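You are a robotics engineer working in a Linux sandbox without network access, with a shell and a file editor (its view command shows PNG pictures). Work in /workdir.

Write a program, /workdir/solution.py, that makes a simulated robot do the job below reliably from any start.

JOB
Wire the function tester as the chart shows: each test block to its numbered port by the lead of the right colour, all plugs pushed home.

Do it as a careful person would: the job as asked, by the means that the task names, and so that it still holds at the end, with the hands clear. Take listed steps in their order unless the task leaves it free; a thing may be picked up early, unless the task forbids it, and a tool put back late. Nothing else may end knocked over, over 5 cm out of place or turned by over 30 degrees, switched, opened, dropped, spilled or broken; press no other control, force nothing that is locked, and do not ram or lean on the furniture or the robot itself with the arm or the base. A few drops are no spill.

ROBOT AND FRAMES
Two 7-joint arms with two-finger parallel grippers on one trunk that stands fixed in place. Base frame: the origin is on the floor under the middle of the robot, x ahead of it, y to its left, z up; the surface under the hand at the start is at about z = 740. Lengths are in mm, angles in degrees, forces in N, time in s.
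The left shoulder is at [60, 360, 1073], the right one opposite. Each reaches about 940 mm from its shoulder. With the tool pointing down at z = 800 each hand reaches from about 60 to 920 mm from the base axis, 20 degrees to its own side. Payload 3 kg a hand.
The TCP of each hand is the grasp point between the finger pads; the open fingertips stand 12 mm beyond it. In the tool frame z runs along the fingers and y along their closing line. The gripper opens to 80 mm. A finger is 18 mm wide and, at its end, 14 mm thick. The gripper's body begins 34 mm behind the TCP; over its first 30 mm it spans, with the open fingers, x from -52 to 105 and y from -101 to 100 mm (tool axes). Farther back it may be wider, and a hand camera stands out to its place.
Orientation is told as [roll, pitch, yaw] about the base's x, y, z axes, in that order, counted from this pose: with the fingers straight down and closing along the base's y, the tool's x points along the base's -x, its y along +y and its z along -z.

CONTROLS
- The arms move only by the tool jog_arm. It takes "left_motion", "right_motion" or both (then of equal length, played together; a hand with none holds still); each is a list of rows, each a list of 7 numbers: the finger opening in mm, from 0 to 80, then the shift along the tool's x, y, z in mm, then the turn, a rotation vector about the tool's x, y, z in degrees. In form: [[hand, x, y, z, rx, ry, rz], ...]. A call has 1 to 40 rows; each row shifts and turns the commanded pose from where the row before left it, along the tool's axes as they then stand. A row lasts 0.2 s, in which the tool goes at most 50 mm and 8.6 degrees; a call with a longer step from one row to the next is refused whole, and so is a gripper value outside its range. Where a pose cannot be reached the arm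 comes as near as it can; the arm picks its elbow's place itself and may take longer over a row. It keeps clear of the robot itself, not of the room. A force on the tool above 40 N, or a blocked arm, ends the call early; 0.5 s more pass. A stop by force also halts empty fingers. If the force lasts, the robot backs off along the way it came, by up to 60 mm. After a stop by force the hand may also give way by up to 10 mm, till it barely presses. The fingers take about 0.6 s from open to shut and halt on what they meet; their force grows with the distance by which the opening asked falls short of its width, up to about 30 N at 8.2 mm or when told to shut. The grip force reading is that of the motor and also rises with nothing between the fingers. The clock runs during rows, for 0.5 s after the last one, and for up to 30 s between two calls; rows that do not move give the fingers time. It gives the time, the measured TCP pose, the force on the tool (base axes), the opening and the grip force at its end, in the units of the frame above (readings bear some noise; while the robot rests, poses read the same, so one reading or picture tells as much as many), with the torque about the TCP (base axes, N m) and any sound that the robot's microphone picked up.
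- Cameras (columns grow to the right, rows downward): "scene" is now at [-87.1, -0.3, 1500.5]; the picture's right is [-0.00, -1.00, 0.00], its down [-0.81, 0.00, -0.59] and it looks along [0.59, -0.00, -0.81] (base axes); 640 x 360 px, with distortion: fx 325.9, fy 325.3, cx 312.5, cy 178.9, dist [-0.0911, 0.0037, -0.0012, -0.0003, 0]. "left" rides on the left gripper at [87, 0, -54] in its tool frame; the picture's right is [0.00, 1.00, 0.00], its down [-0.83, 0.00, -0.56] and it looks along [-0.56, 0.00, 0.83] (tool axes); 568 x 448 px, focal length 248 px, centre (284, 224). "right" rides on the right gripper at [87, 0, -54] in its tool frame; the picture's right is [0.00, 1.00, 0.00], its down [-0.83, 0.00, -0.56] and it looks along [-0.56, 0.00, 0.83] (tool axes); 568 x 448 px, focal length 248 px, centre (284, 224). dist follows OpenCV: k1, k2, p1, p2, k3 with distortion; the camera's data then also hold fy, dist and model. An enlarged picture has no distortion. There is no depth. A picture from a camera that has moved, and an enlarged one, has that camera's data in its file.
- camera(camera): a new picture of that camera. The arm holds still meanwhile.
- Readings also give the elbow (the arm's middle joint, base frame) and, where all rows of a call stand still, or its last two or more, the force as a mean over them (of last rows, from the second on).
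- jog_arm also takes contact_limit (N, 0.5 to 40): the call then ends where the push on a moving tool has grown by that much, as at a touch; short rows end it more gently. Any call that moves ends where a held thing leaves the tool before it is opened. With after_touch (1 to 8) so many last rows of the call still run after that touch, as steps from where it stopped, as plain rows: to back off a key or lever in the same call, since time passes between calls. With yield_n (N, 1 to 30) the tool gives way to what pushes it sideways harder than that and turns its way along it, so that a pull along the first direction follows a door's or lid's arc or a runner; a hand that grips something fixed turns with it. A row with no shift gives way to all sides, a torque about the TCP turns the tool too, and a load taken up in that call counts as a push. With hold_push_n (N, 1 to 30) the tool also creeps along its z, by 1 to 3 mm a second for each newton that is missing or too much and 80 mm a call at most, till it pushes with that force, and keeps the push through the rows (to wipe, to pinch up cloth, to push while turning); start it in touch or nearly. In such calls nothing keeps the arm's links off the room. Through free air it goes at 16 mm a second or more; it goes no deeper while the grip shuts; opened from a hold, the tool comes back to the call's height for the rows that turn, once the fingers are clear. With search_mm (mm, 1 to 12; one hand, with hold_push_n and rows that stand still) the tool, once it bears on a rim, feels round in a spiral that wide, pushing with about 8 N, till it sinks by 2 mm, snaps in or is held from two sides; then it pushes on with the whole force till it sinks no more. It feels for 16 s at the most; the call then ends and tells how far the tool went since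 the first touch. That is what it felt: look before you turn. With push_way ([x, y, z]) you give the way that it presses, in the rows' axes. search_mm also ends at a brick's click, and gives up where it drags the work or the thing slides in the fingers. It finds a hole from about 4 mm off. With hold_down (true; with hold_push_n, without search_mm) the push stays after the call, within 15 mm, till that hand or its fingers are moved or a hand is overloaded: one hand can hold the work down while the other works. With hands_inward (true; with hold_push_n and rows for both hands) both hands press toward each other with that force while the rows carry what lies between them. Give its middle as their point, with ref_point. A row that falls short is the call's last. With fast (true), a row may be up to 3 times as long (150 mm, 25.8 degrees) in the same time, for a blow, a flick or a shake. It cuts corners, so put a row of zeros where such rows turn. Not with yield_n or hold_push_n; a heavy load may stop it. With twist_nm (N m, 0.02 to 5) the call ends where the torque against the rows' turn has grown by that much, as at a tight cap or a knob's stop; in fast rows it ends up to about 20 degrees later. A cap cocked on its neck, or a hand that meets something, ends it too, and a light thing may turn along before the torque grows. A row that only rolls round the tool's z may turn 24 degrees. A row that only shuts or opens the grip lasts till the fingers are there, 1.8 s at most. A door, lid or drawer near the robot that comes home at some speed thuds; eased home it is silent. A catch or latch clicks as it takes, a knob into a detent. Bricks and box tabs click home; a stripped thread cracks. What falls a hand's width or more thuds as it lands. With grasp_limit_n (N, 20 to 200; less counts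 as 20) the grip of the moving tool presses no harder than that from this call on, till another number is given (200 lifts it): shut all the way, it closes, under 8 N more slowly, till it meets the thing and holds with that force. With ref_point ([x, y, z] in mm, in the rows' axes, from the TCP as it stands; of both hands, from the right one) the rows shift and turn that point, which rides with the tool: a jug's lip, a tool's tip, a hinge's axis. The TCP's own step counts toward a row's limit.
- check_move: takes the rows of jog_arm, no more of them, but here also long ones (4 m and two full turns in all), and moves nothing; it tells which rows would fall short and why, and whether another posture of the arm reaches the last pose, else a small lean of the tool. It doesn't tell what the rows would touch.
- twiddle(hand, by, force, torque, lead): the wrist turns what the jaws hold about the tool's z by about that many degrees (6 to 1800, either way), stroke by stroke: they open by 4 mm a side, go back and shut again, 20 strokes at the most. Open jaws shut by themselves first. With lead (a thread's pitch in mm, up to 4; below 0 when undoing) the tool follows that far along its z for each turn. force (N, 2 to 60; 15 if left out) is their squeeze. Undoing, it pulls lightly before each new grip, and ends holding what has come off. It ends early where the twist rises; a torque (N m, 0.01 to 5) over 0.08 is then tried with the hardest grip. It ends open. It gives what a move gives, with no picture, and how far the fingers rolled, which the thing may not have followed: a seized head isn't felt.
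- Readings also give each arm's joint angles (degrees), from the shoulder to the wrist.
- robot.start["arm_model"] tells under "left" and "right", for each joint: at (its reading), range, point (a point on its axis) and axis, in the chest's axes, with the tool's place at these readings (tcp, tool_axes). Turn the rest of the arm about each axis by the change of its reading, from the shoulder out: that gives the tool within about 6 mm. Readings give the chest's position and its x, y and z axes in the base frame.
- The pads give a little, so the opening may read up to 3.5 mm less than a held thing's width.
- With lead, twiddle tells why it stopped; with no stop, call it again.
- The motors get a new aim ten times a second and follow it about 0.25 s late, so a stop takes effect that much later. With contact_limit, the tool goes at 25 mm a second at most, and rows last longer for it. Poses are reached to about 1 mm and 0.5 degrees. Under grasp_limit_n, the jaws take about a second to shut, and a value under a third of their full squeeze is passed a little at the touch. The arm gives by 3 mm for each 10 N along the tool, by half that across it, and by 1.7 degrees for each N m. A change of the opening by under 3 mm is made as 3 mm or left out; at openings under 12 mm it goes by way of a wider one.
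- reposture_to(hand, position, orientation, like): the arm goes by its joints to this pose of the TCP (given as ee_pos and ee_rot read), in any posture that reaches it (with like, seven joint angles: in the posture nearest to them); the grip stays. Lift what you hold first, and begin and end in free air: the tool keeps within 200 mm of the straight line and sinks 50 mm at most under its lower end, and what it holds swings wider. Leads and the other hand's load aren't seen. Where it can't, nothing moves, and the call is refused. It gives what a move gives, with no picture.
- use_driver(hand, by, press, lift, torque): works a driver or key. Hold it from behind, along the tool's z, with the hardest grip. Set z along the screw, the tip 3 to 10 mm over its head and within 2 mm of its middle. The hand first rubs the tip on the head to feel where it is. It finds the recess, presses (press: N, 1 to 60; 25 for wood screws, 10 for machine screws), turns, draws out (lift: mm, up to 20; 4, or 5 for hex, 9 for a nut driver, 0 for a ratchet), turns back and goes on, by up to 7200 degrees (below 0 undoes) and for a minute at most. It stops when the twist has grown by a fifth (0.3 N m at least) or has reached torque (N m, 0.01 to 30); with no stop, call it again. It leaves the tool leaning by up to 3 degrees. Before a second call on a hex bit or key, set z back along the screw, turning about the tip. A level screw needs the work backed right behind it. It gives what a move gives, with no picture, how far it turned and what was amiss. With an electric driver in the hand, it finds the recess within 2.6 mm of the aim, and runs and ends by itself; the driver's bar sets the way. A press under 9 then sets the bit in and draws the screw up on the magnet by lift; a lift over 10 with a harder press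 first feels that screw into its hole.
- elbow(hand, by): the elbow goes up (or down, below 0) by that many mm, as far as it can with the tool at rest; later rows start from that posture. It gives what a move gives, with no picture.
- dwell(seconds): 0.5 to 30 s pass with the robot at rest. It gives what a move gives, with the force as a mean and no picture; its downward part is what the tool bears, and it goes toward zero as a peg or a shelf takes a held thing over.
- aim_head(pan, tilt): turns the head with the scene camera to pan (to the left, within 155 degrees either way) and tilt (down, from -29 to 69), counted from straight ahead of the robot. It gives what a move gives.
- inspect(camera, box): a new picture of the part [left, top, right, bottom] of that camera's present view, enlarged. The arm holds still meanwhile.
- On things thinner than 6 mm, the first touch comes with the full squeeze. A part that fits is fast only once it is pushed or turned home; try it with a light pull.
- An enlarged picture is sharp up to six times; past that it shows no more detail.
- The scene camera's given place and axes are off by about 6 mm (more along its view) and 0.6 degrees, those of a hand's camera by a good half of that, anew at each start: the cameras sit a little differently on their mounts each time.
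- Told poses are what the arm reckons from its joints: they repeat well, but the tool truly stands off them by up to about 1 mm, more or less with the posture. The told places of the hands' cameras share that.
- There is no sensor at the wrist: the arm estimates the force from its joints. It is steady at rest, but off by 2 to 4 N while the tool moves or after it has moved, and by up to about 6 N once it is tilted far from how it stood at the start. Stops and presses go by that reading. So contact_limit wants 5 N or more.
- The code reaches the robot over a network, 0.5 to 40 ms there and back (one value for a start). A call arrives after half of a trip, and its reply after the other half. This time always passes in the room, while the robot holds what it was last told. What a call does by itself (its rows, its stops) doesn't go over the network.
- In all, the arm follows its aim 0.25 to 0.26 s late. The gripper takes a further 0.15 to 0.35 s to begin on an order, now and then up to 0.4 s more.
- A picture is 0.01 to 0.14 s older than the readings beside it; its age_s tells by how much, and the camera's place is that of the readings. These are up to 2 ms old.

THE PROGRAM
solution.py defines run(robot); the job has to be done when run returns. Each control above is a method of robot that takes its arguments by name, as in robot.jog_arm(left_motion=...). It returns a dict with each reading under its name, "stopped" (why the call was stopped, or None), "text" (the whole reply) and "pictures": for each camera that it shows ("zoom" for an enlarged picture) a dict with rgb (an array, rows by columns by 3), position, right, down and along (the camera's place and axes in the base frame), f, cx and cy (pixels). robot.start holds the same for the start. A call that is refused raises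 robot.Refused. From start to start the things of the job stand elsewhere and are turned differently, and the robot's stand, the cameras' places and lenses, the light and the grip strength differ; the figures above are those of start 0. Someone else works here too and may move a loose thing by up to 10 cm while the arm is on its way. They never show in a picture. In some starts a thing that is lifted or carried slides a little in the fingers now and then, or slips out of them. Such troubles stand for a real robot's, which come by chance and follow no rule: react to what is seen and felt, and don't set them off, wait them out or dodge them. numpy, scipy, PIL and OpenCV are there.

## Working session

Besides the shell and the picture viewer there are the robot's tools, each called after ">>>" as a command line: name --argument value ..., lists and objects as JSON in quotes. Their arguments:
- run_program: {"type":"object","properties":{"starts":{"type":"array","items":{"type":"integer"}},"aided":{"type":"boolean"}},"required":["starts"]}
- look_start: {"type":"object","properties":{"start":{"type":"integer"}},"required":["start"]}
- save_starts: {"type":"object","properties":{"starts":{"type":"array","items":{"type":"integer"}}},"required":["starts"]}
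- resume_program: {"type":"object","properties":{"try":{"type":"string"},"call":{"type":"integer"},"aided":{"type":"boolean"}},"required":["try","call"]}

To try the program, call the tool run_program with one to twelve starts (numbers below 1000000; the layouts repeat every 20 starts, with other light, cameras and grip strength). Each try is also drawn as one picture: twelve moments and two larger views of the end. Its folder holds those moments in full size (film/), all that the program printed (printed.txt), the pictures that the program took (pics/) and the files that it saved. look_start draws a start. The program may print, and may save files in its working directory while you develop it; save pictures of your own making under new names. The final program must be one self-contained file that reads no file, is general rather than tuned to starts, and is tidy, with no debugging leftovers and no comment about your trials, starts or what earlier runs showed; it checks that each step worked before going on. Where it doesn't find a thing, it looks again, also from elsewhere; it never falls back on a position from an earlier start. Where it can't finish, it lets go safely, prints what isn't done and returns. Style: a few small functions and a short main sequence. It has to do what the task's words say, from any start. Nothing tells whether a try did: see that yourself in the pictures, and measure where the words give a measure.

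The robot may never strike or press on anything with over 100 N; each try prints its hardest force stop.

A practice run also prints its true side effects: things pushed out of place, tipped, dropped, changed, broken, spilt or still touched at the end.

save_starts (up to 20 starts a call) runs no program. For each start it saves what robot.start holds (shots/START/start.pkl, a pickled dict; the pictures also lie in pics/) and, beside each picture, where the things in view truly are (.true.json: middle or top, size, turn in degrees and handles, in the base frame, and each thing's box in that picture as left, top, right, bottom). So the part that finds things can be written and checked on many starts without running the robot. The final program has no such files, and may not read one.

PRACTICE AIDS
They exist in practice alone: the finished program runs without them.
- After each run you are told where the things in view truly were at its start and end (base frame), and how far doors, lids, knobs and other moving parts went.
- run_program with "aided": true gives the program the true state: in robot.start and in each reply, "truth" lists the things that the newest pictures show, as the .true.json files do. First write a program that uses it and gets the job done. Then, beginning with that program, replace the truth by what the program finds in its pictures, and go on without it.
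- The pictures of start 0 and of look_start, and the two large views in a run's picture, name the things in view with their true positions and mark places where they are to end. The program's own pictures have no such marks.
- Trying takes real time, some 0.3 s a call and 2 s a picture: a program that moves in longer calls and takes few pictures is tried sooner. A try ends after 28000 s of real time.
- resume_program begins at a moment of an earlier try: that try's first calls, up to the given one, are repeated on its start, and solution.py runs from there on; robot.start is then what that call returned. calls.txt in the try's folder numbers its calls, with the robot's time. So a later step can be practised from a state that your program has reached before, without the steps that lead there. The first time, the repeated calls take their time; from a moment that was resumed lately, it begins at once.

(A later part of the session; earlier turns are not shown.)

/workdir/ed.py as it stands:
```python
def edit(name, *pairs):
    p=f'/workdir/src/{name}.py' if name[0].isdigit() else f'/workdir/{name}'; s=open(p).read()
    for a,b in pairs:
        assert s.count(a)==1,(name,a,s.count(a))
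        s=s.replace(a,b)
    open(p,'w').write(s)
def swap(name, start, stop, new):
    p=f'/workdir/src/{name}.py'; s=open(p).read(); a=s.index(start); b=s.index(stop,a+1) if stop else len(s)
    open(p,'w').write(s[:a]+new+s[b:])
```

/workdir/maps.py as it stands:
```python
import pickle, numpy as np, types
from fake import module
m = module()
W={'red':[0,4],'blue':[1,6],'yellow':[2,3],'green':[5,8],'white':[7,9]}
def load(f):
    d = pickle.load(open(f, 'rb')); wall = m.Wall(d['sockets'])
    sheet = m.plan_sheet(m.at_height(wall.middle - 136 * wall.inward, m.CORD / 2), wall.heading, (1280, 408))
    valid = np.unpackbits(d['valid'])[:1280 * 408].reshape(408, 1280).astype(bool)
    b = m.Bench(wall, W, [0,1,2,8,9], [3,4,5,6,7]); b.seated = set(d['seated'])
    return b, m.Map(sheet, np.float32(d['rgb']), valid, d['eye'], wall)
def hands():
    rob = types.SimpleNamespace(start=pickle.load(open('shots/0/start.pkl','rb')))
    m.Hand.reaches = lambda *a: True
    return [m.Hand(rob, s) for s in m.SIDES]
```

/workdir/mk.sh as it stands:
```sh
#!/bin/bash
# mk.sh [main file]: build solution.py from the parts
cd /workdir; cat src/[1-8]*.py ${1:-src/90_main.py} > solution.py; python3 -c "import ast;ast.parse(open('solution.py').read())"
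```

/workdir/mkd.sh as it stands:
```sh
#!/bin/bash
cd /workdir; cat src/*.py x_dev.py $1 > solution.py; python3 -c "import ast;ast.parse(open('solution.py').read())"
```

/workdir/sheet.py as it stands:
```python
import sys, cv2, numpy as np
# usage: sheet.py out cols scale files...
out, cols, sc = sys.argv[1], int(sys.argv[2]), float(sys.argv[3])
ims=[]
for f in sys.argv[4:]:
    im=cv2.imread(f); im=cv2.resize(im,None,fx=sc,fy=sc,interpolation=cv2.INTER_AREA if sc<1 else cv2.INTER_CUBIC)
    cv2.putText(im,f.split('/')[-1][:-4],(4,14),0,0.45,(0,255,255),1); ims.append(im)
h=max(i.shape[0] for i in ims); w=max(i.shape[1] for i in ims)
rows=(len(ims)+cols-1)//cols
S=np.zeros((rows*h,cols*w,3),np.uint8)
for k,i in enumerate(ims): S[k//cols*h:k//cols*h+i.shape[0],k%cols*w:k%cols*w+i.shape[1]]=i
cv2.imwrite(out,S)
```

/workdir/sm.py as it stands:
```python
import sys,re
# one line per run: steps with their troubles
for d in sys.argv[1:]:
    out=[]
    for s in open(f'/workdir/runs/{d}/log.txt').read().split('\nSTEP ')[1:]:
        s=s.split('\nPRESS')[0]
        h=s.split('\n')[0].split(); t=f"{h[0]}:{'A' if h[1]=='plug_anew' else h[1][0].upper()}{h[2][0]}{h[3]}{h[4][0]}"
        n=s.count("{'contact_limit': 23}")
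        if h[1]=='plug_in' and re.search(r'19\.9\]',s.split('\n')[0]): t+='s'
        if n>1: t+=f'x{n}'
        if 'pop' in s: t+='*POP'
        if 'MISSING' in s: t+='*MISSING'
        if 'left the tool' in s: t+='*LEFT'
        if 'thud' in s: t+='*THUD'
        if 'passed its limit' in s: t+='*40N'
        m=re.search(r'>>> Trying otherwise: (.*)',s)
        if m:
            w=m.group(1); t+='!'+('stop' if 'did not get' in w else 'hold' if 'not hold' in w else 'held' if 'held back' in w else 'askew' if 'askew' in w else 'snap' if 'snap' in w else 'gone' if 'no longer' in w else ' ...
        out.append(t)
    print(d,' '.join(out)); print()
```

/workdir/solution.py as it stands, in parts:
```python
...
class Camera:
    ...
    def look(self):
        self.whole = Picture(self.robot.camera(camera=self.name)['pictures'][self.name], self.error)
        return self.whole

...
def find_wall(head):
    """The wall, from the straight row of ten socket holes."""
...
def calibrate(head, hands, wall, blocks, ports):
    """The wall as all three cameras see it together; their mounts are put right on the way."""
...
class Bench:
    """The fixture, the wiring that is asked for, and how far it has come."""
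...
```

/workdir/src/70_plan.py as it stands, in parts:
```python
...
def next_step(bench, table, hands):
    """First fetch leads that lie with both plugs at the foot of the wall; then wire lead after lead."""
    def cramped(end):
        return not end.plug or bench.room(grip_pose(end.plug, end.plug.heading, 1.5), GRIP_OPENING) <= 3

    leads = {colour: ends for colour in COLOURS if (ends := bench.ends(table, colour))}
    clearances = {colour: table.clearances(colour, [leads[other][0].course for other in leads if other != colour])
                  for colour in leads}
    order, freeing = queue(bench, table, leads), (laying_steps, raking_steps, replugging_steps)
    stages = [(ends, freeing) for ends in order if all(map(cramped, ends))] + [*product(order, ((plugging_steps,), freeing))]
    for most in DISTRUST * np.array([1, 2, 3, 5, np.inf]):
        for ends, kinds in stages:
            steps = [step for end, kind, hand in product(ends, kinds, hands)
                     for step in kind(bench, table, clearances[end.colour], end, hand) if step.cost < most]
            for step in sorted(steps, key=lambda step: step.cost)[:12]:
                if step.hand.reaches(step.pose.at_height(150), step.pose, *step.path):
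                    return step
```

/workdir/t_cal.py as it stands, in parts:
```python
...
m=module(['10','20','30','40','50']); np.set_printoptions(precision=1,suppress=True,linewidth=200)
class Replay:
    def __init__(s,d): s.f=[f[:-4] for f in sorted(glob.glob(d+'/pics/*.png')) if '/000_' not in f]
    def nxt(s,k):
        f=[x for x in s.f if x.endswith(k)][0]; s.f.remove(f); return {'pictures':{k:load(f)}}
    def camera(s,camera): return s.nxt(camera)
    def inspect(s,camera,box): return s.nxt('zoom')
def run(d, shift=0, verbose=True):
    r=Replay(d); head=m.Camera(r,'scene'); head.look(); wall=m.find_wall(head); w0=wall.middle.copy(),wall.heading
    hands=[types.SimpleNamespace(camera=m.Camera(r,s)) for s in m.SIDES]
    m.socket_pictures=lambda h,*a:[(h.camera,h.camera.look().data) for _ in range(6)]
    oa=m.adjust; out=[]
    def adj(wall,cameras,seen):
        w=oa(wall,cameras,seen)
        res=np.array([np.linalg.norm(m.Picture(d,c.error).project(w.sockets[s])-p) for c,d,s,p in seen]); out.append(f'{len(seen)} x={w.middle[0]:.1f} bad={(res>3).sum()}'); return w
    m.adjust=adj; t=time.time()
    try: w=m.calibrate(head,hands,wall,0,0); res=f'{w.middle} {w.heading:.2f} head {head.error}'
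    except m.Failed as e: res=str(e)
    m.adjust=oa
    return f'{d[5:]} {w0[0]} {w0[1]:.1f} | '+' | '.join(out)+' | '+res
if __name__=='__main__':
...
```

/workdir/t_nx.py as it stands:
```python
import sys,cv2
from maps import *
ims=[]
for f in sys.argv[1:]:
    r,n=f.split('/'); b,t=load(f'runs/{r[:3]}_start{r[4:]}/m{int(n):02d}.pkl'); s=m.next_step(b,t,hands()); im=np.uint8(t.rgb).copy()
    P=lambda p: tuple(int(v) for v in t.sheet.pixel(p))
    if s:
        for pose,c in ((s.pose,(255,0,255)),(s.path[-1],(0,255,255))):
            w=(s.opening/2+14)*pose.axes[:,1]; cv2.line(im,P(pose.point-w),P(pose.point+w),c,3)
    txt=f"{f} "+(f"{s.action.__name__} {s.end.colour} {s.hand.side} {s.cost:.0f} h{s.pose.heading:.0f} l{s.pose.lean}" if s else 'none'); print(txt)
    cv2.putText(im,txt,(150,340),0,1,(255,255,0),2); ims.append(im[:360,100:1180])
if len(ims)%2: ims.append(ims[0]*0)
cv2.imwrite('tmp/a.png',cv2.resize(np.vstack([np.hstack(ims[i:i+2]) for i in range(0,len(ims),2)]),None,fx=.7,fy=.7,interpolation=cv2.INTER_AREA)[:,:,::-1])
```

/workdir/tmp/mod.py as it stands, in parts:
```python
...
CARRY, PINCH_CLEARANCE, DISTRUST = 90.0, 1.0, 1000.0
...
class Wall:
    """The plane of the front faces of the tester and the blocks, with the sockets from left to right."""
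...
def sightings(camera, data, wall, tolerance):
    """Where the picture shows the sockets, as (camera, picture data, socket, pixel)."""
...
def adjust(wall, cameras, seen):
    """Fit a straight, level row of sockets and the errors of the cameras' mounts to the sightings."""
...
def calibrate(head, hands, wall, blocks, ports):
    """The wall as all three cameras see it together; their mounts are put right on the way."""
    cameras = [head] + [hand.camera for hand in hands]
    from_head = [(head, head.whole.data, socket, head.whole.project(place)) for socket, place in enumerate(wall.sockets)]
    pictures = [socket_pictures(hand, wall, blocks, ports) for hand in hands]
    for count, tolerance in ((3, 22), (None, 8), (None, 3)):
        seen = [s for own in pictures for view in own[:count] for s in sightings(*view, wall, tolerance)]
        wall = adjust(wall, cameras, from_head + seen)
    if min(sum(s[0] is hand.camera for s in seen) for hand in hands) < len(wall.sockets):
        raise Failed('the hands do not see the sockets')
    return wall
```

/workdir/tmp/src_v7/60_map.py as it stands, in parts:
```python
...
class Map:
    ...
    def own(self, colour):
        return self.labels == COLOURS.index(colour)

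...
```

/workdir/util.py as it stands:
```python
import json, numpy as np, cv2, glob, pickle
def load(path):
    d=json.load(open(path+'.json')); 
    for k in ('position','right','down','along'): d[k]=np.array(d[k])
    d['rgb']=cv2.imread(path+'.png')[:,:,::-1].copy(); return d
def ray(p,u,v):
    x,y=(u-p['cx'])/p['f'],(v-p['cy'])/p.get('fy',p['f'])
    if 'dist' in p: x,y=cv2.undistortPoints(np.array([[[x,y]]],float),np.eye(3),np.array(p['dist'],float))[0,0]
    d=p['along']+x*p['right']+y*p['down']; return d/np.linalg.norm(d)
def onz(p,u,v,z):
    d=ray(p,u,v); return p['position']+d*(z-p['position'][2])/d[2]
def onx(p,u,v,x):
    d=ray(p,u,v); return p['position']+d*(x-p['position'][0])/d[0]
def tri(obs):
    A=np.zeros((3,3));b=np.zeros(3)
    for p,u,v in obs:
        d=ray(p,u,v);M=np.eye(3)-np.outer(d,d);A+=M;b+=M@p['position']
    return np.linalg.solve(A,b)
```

View /workdir/tmp/a.png

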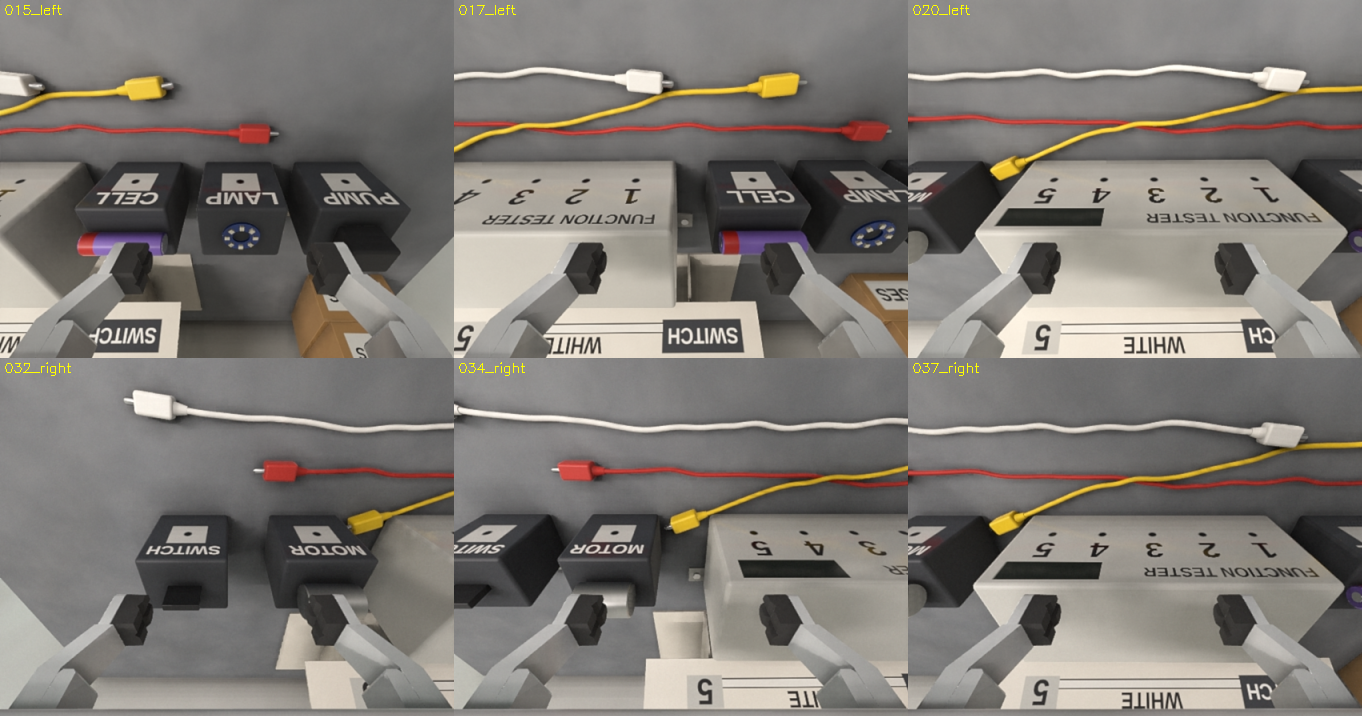

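```bash
cd /workdir; python3 - <<'E'
from ed import *
edit('50_calibrate',('''    for count, tolerance in ((3, 22), (None, 8), (None, 3)):
        seen = [s for own in pictures for view in own[:count] for s in sightings(*view, wall, tolerance)]
        wall = adjust(wall, cameras, from_head + seen)
''','''
    def from_hands(wall, count, tolerance):
        return [s for own in pictures for view in own[:count] for s in sightings(*view, wall, tolerance)]

    guesses = [Wall(wall.sockets + shift * wall.inward) for shift in sorted(range(-40, 41, 8), key=abs)]
    wall = max(guesses, key=lambda guess: len(from_hands(guess, 3, 22)))
    for count, tolerance in ((3, 22), (None, 8), (None, 3)):
        seen = from_hands(wall, count, tolerance)
        wall = adjust(wall, cameras, from_head + seen)
'''))
edit('t_cal.py',("def nxt(s,k):\n        f=[x for x in s.f if x.endswith(k)][0]; s.f.remove(f); return {'pictures':{k:load(f)}}",
"""def nxt(s,k):
        f=[x for x in s.f if x.endswith(k)][0]; s.f.remove(f); p=load(f)
        if k in('scene','zoom'):
            from scipy.spatial.transform import Rotation as R
            T=R.from_rotvec([0,-s.sh[0]/2/24,s.sh[1]/2/12],degrees=True)
            p['position']=np.array(p['position'])+[s.sh[0]/2,s.sh[1]/2,0]
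            for a in('right','down','along'): p[a]=T.apply(p[a])
        return {'pictures':{k:p}}"""),
("def run(d, shift=0, verbose=True):\n    r=Replay(d);","def run(d):\n    d,*sh=d.split(','); r=Replay(d); r.sh=[float(v) for v in sh] or [0,0];"),
("f'{d[5:]} {w0[0]}","f'{d[5:]} {r.sh} {time.time()-t:.0f}s {w0[0]}"))
E
time python3 t_cal.py runs/026_start736{,\,15\,0,\,-45\,0,\,0\,-8} runs/018_start207{,\,15\,8} runs/019_start303{,\,20\,0,\,-45\,0} runs/026_start739{,\,-35\,0,\,30\,0} runs/023_start605{,\,-25\,0,\,-20\,-7,\,40\,0} runs/025_start714{,\,25\,8} runs/025_start709{,\,-40\,0,\,25\,10} | cut -c1-210
```

```text
026_start736 [0, 0] 5s [590.5 -11.4 780. ] 0.1 | 34 x=571.0 bad=1 | 60 x=572.5 bad=0 | 61 x=572.5 bad=0 | [572.5   1.7 779.4] -0.12 head [-7.5  3.6  6.1 -0.6 -0.3  0.2]
026_start736 [15.0, 0.0] 4s [605.4 -11.4 780. ] 0.1 | 34 x=571.7 bad=1 | 61 x=572.5 bad=0 | 61 x=572.5 bad=0 | [572.5   1.7 779.4] -0.12 head [-7.6  6.3  1.2 -1.1 -0.3  0.2]
026_start736 [-45.0, 0.0] 3s [546.3 -11.2 780. ] 0.1 | 34 x=568.9 bad=2 | 54 x=572.8 bad=0 | 61 x=573.0 bad=0 | [573.    1.9 780.6] -0.10 head [-7.6 -5.3 19.4  0.9 -0.3  0.2]
026_start736 [0.0, -8.0] 4s [590.4 -19.3 780. ] -0.2 | 31 x=571.6 bad=8 | 61 x=572.5 bad=0 | 61 x=572.5 bad=0 | [572.5   1.7 779.4] -0.12 head [-10.6   3.6   6.   -0.6  -0.6  -0. ]
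018_start207 [0, 0] 5s [640.7 -53.2 780. ] -0.4 | 34 x=622.8 bad=0 | 69 x=622.6 bad=0 | 70 x=622.6 bad=0 | [622.6 -48.  779.7] -0.12 head [-2.8  3.3 -4.9 -0.6 -0.1 -0.2]
018_start207 [15.0, 8.0] 4s [656.5 -45.2 780. ] -0.1 | 34 x=623.5 bad=0 | 62 x=622.8 bad=0 | 70 x=622.6 bad=0 | [622.6 -48.  779.7] -0.12 head [ 0.1  6.  -9.8 -1.   0.2  0. ]
019_start303 [0, 0] 4s [533.6  43.9 780. ] -0.4 | 34 x=518.5 bad=0 | 55 x=520.9 bad=0 | 70 x=520.9 bad=0 | [520.9  53.3 780.1] 0.12 head [ 0.4  3.   9.3 -0.4 -0.7 -0.4]
019_start303 [20.0, 0.0] 4s [552.7  44.1 780. ] -0.4 | 34 x=519.3 bad=0 | 61 x=520.8 bad=0 | 70 x=520.9 bad=0 | [520.9  53.3 780.1] 0.12 head [ 0.6  6.7  2.9 -1.1 -0.7 -0.4]
019_start303 [-45.0, 0.0] 3s [491.   43.3 780. ] -0.4 | 34 x=516.5 bad=0 | 50 x=520.9 bad=0 | 70 x=520.9 bad=0 | [520.9  53.3 780.1] 0.12 head [ 0.  -5.6 23.6  1.  -0.6 -0.4]
026_start739 [0, 0] 4s [575.4  44.3 780. ] -0.7 | 36 x=571.4 bad=0 | 61 x=573.4 bad=0 | 70 x=573.7 bad=0 | [573.7  51.6 780.3] -0.06 head [-4.2  0.3  6.2 -0.  -0.2 -0.5]
026_start739 [-35.0, 0.0] 4s [541.3  43.8 780. ] -0.7 | 35 x=569.8 bad=0 | 54 x=573.5 bad=0 | 70 x=573.7 bad=0 | [573.7  51.6 780.3] -0.06 head [-4.6 -6.3 17.5  1.1 -0.2 -0.5]
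026_start739 [30.0, 0.0] 4s [605.   44.7 780. ] -0.7 | 36 x=572.7 bad=0 | 66 x=573.6 bad=0 | 70 x=573.7 bad=0 | [573.7  51.5 780.2] -0.06 head [-4.   5.7 -3.5 -1.  -0.2 -0.4]
023_start605 [0, 0] 4s [664.7  44.  780. ] -0.9 | 37 x=672.4 bad=0 | 79 x=672.7 bad=0 | 79 x=672.7 bad=0 | [672.7  52.2 779.4] -0.02 head [-1.8 -1.8  9.9  0.2 -0.3 -0.6]
023_start605 [-25.0, 0.0] 4s [638.7  43.6 780. ] -0.9 | 38 x=671.4 bad=0 | 78 x=672.7 bad=0 | 79 x=672.7 bad=0 | [672.7  52.2 779.4] -0.02 head [-2.  -6.6 18.2  1.  -0.3 -0.6]
023_start605 [-20.0, -7.0] 4s [644.1  36.4 780. ] -1.2 | 38 x=671.5 bad=0 | 78 x=672.7 bad=0 | 79 x=672.7 bad=0 | [672.7  52.2 779.4] -0.02 head [-4.7 -5.7 16.6  0.9 -0.6 -0.9]
023_start605 [40.0, 0.0] 4s [706.7  44.6 780. ] -0.9 | 37 x=674.2 bad=0 | 76 x=672.7 bad=0 | 79 x=672.7 bad=0 | [672.7  52.2 779.4] -0.02 head [-1.4  5.6 -3.6 -1.  -0.4 -0.6]
025_start714 [0, 0] 4s [629.5 108.4 780. ] 0.4 | 34 x=618.6 bad=1 | 59 x=621.2 bad=0 | 69 x=621.3 bad=0 | [621.3 103.2 780.4] 0.12 head [ 4.7  1.2 13.9 -0.3 -0.1  0.2]
025_start714 [25.0, 8.0] 4s [654.4 117.6 780. ] 0.7 | 34 x=620.8 bad=6 | 67 x=621.2 bad=0 | 69 x=621.3 bad=0 | [621.3 103.2 780.4] 0.12 head [ 8.3  5.9  5.6 -1.   0.2  0.4]
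025_start709 [0, 0] 4s [526.5 104.  780. ] 0.9 | 35 x=520.0 bad=0 | 67 x=521.5 bad=0 | 72 x=521.6 bad=0 | [521.6 103.6 779.7] 0.04 head [ 4.8  0.8 -9.8 -0.2 -0.1  0.6]
025_start709 [-40.0, 0.0] 4s [488.7 102.8 780. ] 0.8 | 35 x=518.4 bad=0 | 57 x=521.6 bad=0 | 71 x=521.6 bad=0 | [521.6 103.6 779.7] 0.04 head [ 3.8 -6.3  2.7  1.1 -0.1  0.6]
025_start709 [25.0, 10.0] 4s [549.5 114.3 780. ] 1.3 | 35 x=521.0 bad=1 | 69 x=521.5 bad=0 | 72 x=521.5 bad=0 | [521.5 103.6 779.7] 0.04 head [  9.    5.  -17.9  -1.    0.2   0.9]
real	0m48.880s
user	1m23.488s
sys	0m0.552s
```

```bash
cd /workdir; python3 - <<'E'
from ed import *
edit('50_calibrate',('''    guesses = [Wall(wall.sockets + shift * wall.inward) for shift in sorted(range(-40, 41, 8), key=abs)]
    wall = max(guesses, key=lambda guess: len(from_hands(guess, 3, 22)))
    for count, tolerance in ((3, 22), (None, 8), (None, 3)):
''','''    shifts = [deep * wall.inward + aside * wall.right for deep, aside in product(range(-40, 41, 8), range(-20, 21, 10))]
    wall = max((Wall(wall.sockets + shift) for shift in shifts), key=lambda guess: len(from_hands(guess, 3, 12)))
    for count, tolerance in ((3, 18), (None, 8), (None, 3)):
'''))
E
time python3 t_cal.py runs/026_start736{,\,15\,0,\,-45\,0,\,0\,-15} runs/018_start207{,\,15\,30} runs/019_start303{,\,20\,-15} runs/023_start605{,\,-20\,-18} runs/025_start714{,\,25\,20} | cut -c1-210; python3 t_cal.py runs/02[356]_* | sed 's/\[0, 0\]//; s/head.*//' | awk -F'|' '{print substr($1,1,18),$2,$3,$4,$5}'
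```

```text
026_start736 [0, 0] 7s [590.5 -11.4 780. ] 0.1 | 36 x=570.9 bad=0 | 60 x=572.5 bad=0 | 61 x=572.5 bad=0 | [572.5   1.7 779.4] -0.12 head [-7.5  3.6  6.1 -0.6 -0.3  0.2]
026_start736 [15.0, 0.0] 6s [605.4 -11.4 780. ] 0.1 | 36 x=571.5 bad=0 | 60 x=572.5 bad=0 | 61 x=572.5 bad=0 | [572.5   1.7 779.4] -0.12 head [-7.6  6.3  1.2 -1.1 -0.3  0.2]
026_start736 [-45.0, 0.0] 6s [546.3 -11.2 780. ] 0.1 | 36 x=568.9 bad=0 | 54 x=572.8 bad=0 | 61 x=573.0 bad=0 | [573.    1.9 780.6] -0.10 head [-7.6 -5.3 19.4  0.9 -0.3  0.2]
026_start736 [0.0, -15.0] 6s [590.3 -26.2 780. ] -0.5 | 34 x=571.0 bad=0 | 60 x=572.5 bad=0 | 61 x=572.5 bad=0 | [572.5   1.7 779.4] -0.12 head [-13.2   3.7   5.9  -0.6  -0.8  -0.2]
018_start207 [0, 0] 7s [640.7 -53.2 780. ] -0.4 | 34 x=622.8 bad=0 | 69 x=622.6 bad=0 | 70 x=622.6 bad=0 | [622.6 -48.  779.7] -0.12 head [-2.8  3.3 -4.9 -0.6 -0.1 -0.2]
018_start207 [15.0, 30.0] 6s [657.1 -22.6 780. ] 0.8 | 34 x=623.4 bad=0 | 61 x=622.9 bad=0 | 69 x=622.7 bad=0 | [622.7 -48.1 779.7] -0.10 head [ 8.   6.1 -9.7 -1.   0.9  0.7]
019_start303 [0, 0] 6s [533.6  43.9 780. ] -0.4 | 34 x=518.4 bad=0 | 55 x=520.9 bad=0 | 70 x=520.9 bad=0 | [520.9  53.3 780.1] 0.12 head [ 0.4  3.   9.3 -0.4 -0.7 -0.4]
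019_start303 [20.0, -15.0] 6s [553.2  29.9 780. ] -1.1 | 33 x=519.3 bad=0 | 61 x=520.8 bad=0 | 70 x=520.9 bad=0 | [520.9  53.3 780.1] 0.11 head [-5.4  6.7  3.  -1.1 -1.2 -0.8]
023_start605 [0, 0] 6s [664.7  44.  780. ] -0.9 | 38 x=672.5 bad=0 | 79 x=672.7 bad=0 | 79 x=672.7 bad=0 | [672.7  52.2 779.4] -0.02 head [-1.8 -1.8  9.9  0.2 -0.3 -0.6]
023_start605 [-20.0, -18.0] 6s [644.4  25.  780. ] -1.7 | 38 x=671.5 bad=0 | 78 x=672.7 bad=0 | 79 x=672.7 bad=0 | [672.7  52.2 779.4] -0.02 head [-8.8 -5.6 16.6  0.9 -1.  -1.2]
025_start714 [0, 0] 6s [629.5 108.4 780. ] 0.4 | 36 x=618.5 bad=0 | 59 x=621.2 bad=0 | 69 x=621.3 bad=0 | [621.3 103.2 780.4] 0.12 head [ 4.7  1.2 13.9 -0.3 -0.1  0.2]
025_start714 [25.0, 20.0] 6s [653.4 129.8 780. ] 1.2 | 32 x=619.7 bad=0 | 64 x=621.1 bad=0 | 64 x=621.1 bad=0 | [621.1 103.2 779.8] 0.08 head [12.1  6.2  5.8 -1.1  0.6  0.8]
023_start600  6s [  36 x=522.4 bad=0   74 x=521.4 bad=0   74 x=521.4 bad=0   [521.4  53.7 779.8] 0.13 
023_start602  8s [  37 x=520.0 bad=0   62 x=522.8 bad=0   76 x=522.9 bad=1   [522.9   1.8 780.6] -0.13 
023_start603  7s [  37 x=521.9 bad=0   75 x=521.2 bad=0   75 x=521.2 bad=0   [521.2  52.5 779.5] -0.01 
023_start604  6s [  38 x=570.7 bad=0   65 x=571.0 bad=0   70 x=570.9 bad=0   [570.9   3.3 779.8] 0.11 
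023_start605  6s [  38 x=672.5 bad=0   79 x=672.7 bad=0   79 x=672.7 bad=0   [672.7  52.2 779.4] -0.02 
023_start607  6s [  39 x=624.3 bad=0   73 x=623.8 bad=0   74 x=623.7 bad=0   [623.7 -47.9 780. ] -0.05 
023_start609  6s [  35 x=526.2 bad=0   61 x=523.4 bad=0   75 x=523.4 bad=0   [523.4 101.6 779.3] -0.08 
023_start611  7s [  38 x=518.7 bad=0   66 x=520.4 bad=0   74 x=520.5 bad=0   [520.5 152.2 779.6] 0.07 
023_start612  7s [  36 x=571.4 bad=0   69 x=572.2 bad=0   72 x=572.2 bad=0   [572.2  51.6 779.6] 0.05 
023_start615  7s [  40 x=525.6 bad=0   65 x=521.9 bad=1   78 x=521.9 bad=1   [521.9 104.3 779.2] 0.05 
023_start616  5s [  36 x=574.6 bad=0   59 x=571.9 bad=0   73 x=571.9 bad=0   [571.9   1.7 780.2] -0.02 
023_start619  5s [  38 x=570.7 bad=0   62 x=572.9 bad=0   71 x=573.0 bad=0   [573.   53.2 779.5] 0.01 
025_start701  6s [  39 x=524.1 bad=0   65 x=521.4 bad=0   78 x=521.4 bad=0   [521.4  52.4 779.9] 0.10 
025_start703  5s [  34 x=520.0 bad=0   62 x=521.5 bad=0   70 x=521.6 bad=0   [521.6  51.1 779.9] 0.00 
025_start705  5s [  40 x=675.3 bad=0   64 x=672.6 bad=0   78 x=672.5 bad=0   [672.5  53.9 779.4] 0.03 
025_start706  6s [  41 x=623.7 bad=0   65 x=622.9 bad=0   76 x=622.8 bad=0   [622.8  51.6 779.5] -0.08 
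025_start708  6s [  38 x=573.2 bad=0   68 x=572.1 bad=0   74 x=571.8 bad=0   [571.8 -46.7 780. ] 0.04 
025_start709  5s [  37 x=520.1 bad=0   69 x=521.5 bad=0   72 x=521.6 bad=0   [521.6 103.6 779.7] 0.04 
025_start710  5s [  36 x=571.5 bad=0   64 x=572.6 bad=0   71 x=573.0 bad=0   [573.   53.9 780.1] 0.02 
025_start711  7s [  41 x=524.4 bad=0   71 x=522.9 bad=1   79 x=522.7 bad=0   [522.7 151.2 780. ] -0.15 
025_start713  6s [  36 x=571.2 bad=0   59 x=573.2 bad=0   70 x=573.3 bad=0   [573.3  53.2 780.4] -0.03 
025_start714  5s [  36 x=618.5 bad=0   59 x=621.2 bad=0   69 x=621.3 bad=0   [621.3 103.2 780.4] 0.12 
025_start717  5s [  36 x=672.4 bad=0   73 x=672.1 bad=0   74 x=672.1 bad=0   [672.1  53.7 779.5] 0.12 
025_start718  6s [  36 x=571.7 bad=0   66 x=571.9 bad=0   69 x=571.9 bad=0   [571.9   1.2 779.9] -0.06 
026_start720  5s [  38 x=522.7 bad=0   72 x=522.1 bad=0   74 x=522.0 bad=0   [522.   51.5 779.8] -0.09 
026_start721  7s [  39 x=521.8 bad=0   70 x=523.3 bad=0   75 x=523.5 bad=0   [523.5  51.7 779.6] -0.12 
026_start722  6s [  38 x=521.9 bad=0   74 x=521.4 bad=0   76 x=521.3 bad=0   [521.3   3.9 780.2] 0.18 
026_start723  5s [  36 x=523.9 bad=0   66 x=522.0 bad=0   76 x=521.9 bad=0   [521.9  53.4 779.7] 0.05 
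026_start724  7s [  41 x=571.8 bad=0   66 x=571.1 bad=0   74 x=571.6 bad=0   [571.6   3.9 780.2] 0.12 
026_start727  6s [  40 x=621.3 bad=0   68 x=623.4 bad=0   76 x=623.6 bad=0   [623.6 -46.2 779.9] 0.02 
026_start729  7s [  38 x=519.4 bad=0   61 x=522.9 bad=0   72 x=522.9 bad=0   [522.9 102.1 779.8] -0.08 
026_start731  5s [  36 x=520.8 bad=0   74 x=521.4 bad=0   74 x=521.4 bad=0   [521.4 151.2 779.3] 0.06 
026_start732  7s [  38 x=574.0 bad=0   68 x=574.0 bad=0   70 x=574.0 bad=0   [574.   54.  780.8] -0.11 
026_start735  6s [  38 x=522.9 bad=0   76 x=522.4 bad=0   77 x=522.4 bad=0   [522.4 100.9 778.9] -0.07 
026_start736  6s [  36 x=570.9 bad=0   60 x=572.5 bad=0   61 x=572.5 bad=0   [572.5   1.7 779.4] -0.12 
026_start739  5s [  36 x=571.4 bad=0   61 x=573.4 bad=0   70 x=573.7 bad=0   [573.7  51.6 780.3] -0.06 
real	0m38.886s
user	1m9.401s
sys	0m0.323s
```

```bash
cd /workdir; cat > mkres.py <<'E'
# mkres.py RUN STEP: an extra file that sets the bench up as it was at that step of that run
import sys, pickle, types, re, numpy as np
import t_cal; m=t_cal.m
d='runs/'+sys.argv[1]; r=t_cal.Replay(d); r.sh=[0,0]; head=m.Camera(r,'scene'); head.look(); wall=m.find_wall(head)
hands=[types.SimpleNamespace(camera=m.Camera(r,s)) for s in m.SIDES]
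m.socket_pictures=lambda h,*a:[(h.camera,h.camera.look().data) for _ in range(6)]
m.calibrate(head,hands,wall,0,0); p=pickle.load(open(f'{d}/m{int(sys.argv[2]):02d}.pkl','rb'))
open('x_res.py','w').write(f'''
def read_bench(head, hands):
    head.error = np.array({head.error.tolist()})
    for h, e in zip(hands, {[h.camera.error.tolist() for h in hands]}): h.camera.error = np.array(e)
    b = Bench(Wall(np.array({p['sockets'].tolist()})), {{'red':[0,4],'blue':[1,6],'yellow':[2,3],'green':[5,8],'white':[7,9]}}, [0,1,2,8,9], [3,4,5,6,7])
    b.seated = set({sorted(int(s) for s in p['seated'])}); b.lengths.update(red=550., blue=550., yellow=372., green=432., white=452.)
    return b
''')
E
python3 mkres.py 026_start720 11 && ./mkd.sh x_res.py && tail -8 solution.py | cut -c1-150
```

```text
    log('GAP', socket, bench.colour(socket), hand.side, g, *[(round(float(w.gap(np.array(p['centre']))), 1), p['tilt']) for p in ps]); return g

def read_bench(head, hands):
    head.error = np.array([-3.8598613714038095, -0.6500178427377553, -13.781885055843555, -0.03218620208209232, -0.19616296998497754, 0.30656813413951
    for h, e in zip(hands, [[1.1468534344010002, -0.5518076907864866, 1.4424982602665701, 0.044425354149118336, 0.4261914526214783, -0.062777138421216
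    b = Bench(Wall(np.array([[522.600779091219, 404.41215868959614, 779.8286541553089], [522.4431130389089, 309.2133896038437, 779.8286541553089], [52
    b.seated = set([1, 5, 6, 7, 8, 9]); b.lengths.update(red=550., blue=550., yellow=372., green=432., white=452.)
    return b
```

>>> resume_program --try "026_start720" --call 295 --aided true

```text
start 720: the program ran to its end; ended at 1390 s after 437 calls; force stops 0; side effects: none; picture: runs/027_start720/film.png
truly, at the start (base frame, mm): red lead middle [459.0, 39.0, 743.0]; red plug middle [466.0, 315.0, 747.0], turned -91.0 degrees; red plug middle [447.0, -236.0, 747.0], turned -99.0 degrees; blue lead middle [281.0, 70.0, 743.0]; blue plug middle [282.0, 346.0, 747.0], turned -89.0 degrees; blue plug middle [284.0, -206.0, 747.0], turned -84.0 degrees; yellow lead middle [505.0, 115.0, 743.0]; yellow plug middle [512.0, 301.0, 747.0], turned -103.0 degrees; yellow plug middle [494.0, -70.0, 747.0], turned -81.0 degrees; green lead middle [424.0, -154.0, 743.0]; green plug middle [439.0, 61.0, 747.0], turned 80.0 degrees; green plug middle [411.0, -370.0, 747.0], turned -134.0 degrees; white lead middle [375.0, 10.0, 743.0]; white plug middle [336.0, 232.0, 747.0], turned 103.0 degrees; white plug middle [409.0, -213.0, 747.0], turned 96.0 degrees; wiring chart middle [782.0, 126.0, 906.0], turned -86.0 degrees
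truly, at the end (base frame, mm): red lead middle [391.0, 241.0, 758.0]; red plug middle [508.0, 405.0, 780.0], turned -128.0 degrees; red plug middle [508.0, 65.0, 780.0], turned -90.0 degrees; blue lead middle [399.0, 119.0, 757.0]; blue plug middle [508.0, -25.0, 780.0], turned 90.0 degrees; blue plug middle [508.0, 310.0, 780.0], turned -167.0 degrees; yellow lead middle [416.0, 161.0, 768.0]; yellow plug middle [508.0, 215.0, 780.0], turned -90.0 degrees; yellow plug middle [508.0, 110.0, 780.0], turned 26.0 degrees; green lead middle [409.0, -72.0, 765.0]; green plug middle [508.0, 20.0, 780.0], turned -20.0 degrees; green plug middle [508.0, -195.0, 780.0], turned 126.0 degrees; white lead middle [404.0, -191.0, 759.0]; white plug middle [508.0, -70.0, 780.0], turned -90.0 degrees; white plug middle [508.0, -310.0, 780.0], turned 171.0 degrees
All leads are plugged in as the chart shows.
```

```bash
cd /workdir; python3 sm.py 027_start720; cat ms.sh; ./ms.sh 027_start720 1 10 0.55 2
```

```text
027_start720 1:Ry-l 2:Ry-l*POP 3:Ab1l*POP 4:Pb6r 5:Py3ls!held 6:Py3ls!held 7:Ly-l 8:Py2r 9:Lr-l 10:Py3rs 11:Pr0l 12:Pr4l

#!/bin/bash
# ms.sh rundir first last [scale cols]
cd /workdir; f=""; for i in $(seq -w $(printf %02d $2) $(printf %02d $3)); do [ -f runs/$1/m$i.jpg ] && f="$f runs/$1/m$i.jpg"; done; [ $3 -ge 90 ] && f="$f runs/$1/end.jpg"; python3 sheet.py tmp/a.png ${5:-3} ${4:-0.5} $f
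```

View /workdir/tmp/a.png

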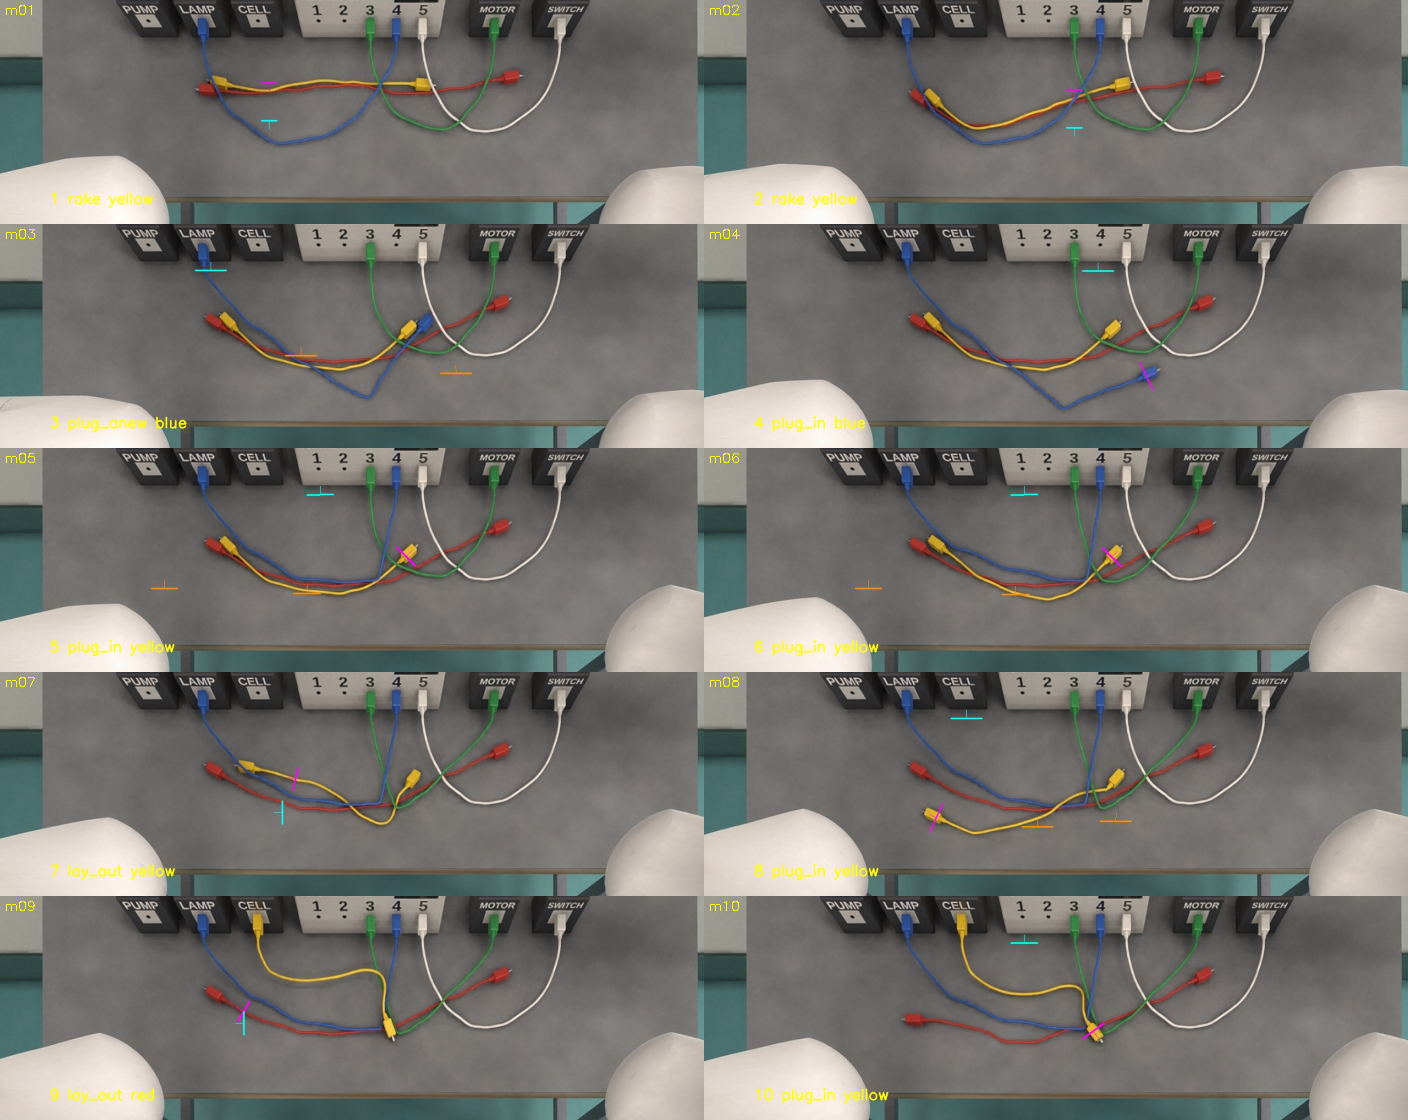

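```bash
cd /workdir; python3 - <<'E'
from ed import *
edit('70_plan',('''    """First fetch leads that lie with both plugs at the foot of the wall; then wire lead after lead."""
''','''    """First fetch leads that lie with both plugs at the foot of the wall; then wire lead after lead.

    Distrusted steps come last, except that two such leads, which block each other, are not to be walled in by the others.
    """
'''),('''    stages = [(ends, freeing) for ends in order if all(map(cramped, ends))] + [*product(order, ((plugging_steps,), freeing))]
    for most in DISTRUST * np.array([1, 2, 3, 5, np.inf]):
        for ends, kinds in stages:
''','''    fetching = [(ends, freeing) for ends in order if all(map(cramped, ends))]
    wiring = list(product(order, ((plugging_steps,), freeing)))
    for most in DISTRUST * np.array([1, 2, 3, 5, np.inf]):
        for ends, kinds in fetching + wiring * (len(fetching) < 2 or most > 2 * DISTRUST):
'''))
E
./mk.sh; python3 t_nx.py 026_720/5 026_720/11 025_711/3; python3 mkres.py 026_start720 5 && ./mkd.sh x_res.py; grep -n "aim_head" runs/026_start720/calls.txt | head -7
```

```text
3:3 6.4 s aim_head
43:43 51.2 s aim_head
63:63 81.8 s aim_head
82:82 114.4 s aim_head
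100:100 138.7 s aim_head
118:118 161.5 s aim_head
149:149 245.2 s aim_headTraceback (most recent call last):
  File "/workdir/t_nx.py", line 5, in <module>
    r,n=f.split('/'); b,t=load(f'runs/{r[:3]}_start{r[4:]}/m{int(n):02d}.pkl'); s=m.next_step(b,t,hands()); im=np.uint8(t.rgb).copy()
                                                                                  ~~~~~~~~~~~^^^^^^^^^^^^^
  File "/workdir/tmp/mod.py", line 1034, in next_step
    for ends, kinds in fetching + wiring * (len(fetching) < 2 or most > 2 * DISTRUST):
                                  ~~~~~~~^~~~~~~~~~~~~~~~~~~~~~~~~~~~~~~~~~~~~~~~~~~~
TypeError: can't multiply sequence by non-int of type 'numpy.bool'
```

```bash
cd /workdir; python3 - <<'E'
from ed import *
edit('70_plan',('''fetching + wiring * (len(fetching) < 2 or most > 2 * DISTRUST):''','''fetching if len(fetching) > 1 and most <= 2 * DISTRUST else fetching + wiring:'''))
E
./mk.sh; python3 t_nx.py 026_720/5 026_720/11 025_711/3; python3 mkres.py 026_start720 5 && ./mkd.sh x_res.py
```

```text
026_720/5 rake yellow left 1122 h180 l-10
026_720/11 rake yellow left 1121 h180 l-10
025_711/3 plug_in white left 155 h102 l15.0
```

>>> resume_program --try "026_start720" --call 117 --aided true

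```text
start 720: the program ran to its end; ended at 1208 s after 514 calls; force stops 0; side effects: none; picture: runs/028_start720/film.png
truly, at the start (base frame, mm): red lead middle [459.0, 39.0, 743.0]; red plug middle [466.0, 315.0, 747.0], turned -91.0 degrees; red plug middle [447.0, -236.0, 747.0], turned -99.0 degrees; blue lead middle [281.0, 70.0, 743.0]; blue plug middle [282.0, 346.0, 747.0], turned -89.0 degrees; blue plug middle [284.0, -206.0, 747.0], turned -84.0 degrees; yellow lead middle [505.0, 115.0, 743.0]; yellow plug middle [512.0, 301.0, 747.0], turned -103.0 degrees; yellow plug middle [494.0, -70.0, 747.0], turned -81.0 degrees; green lead middle [424.0, -154.0, 743.0]; green plug middle [439.0, 61.0, 747.0], turned 80.0 degrees; green plug middle [411.0, -370.0, 747.0], turned -134.0 degrees; white lead middle [375.0, 10.0, 743.0]; white plug middle [336.0, 232.0, 747.0], turned 103.0 degrees; white plug middle [409.0, -213.0, 747.0], turned 96.0 degrees; wiring chart middle [782.0, 126.0, 906.0], turned -86.0 degrees
truly, at the end (base frame, mm): red lead middle [443.0, 193.0, 759.0]; red plug middle [508.0, 65.0, 780.0], turned -155.0 degrees; red plug middle [508.0, 405.0, 780.0], turned -32.0 degrees; blue lead middle [392.0, 143.0, 755.0]; blue plug middle [508.0, -25.0, 780.0], turned 90.0 degrees; blue plug middle [508.0, 310.0, 780.0], turned -89.0 degrees; yellow lead middle [413.0, 163.0, 761.0]; yellow plug middle [508.0, 215.0, 780.0], turned 39.0 degrees; yellow plug middle [508.0, 110.0, 780.0], turned -4.0 degrees; green lead middle [406.0, -84.0, 759.0]; green plug middle [508.0, 20.0, 780.0], turned 15.0 degrees; green plug middle [508.0, -195.0, 780.0], turned -153.0 degrees; white lead middle [413.0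, -168.0, 761.0]; white plug middle [508.0, -310.0, 780.0], turned -36.0 degrees; white plug middle [508.0, -70.0, 780.0], turned 25.0 degrees
All leads are plugged in as the chart shows.
```

```bash
cd /workdir; python3 sm.py 028_start720; ./ms.sh 028_start720 1 8 0.5 2; python3 sheet.py tmp/b.png 2 0.6 runs/028_start720/end.jpg runs/026_start731/end.jpg runs/027_start720/end.jpg runs/026_start729/end.jpg
```

```text
028_start720 1:Ry-l 2:Pw9ls 3:Pw7r 4:Pg8r 5:Pg5l 6:Pb1l 7:Pb6r 8:Rr-r 9:Pr0ls 10:Ar0l*POP 11:Pr4ls 12:Ly-l 13:Py2l 14:Py3lx3
```

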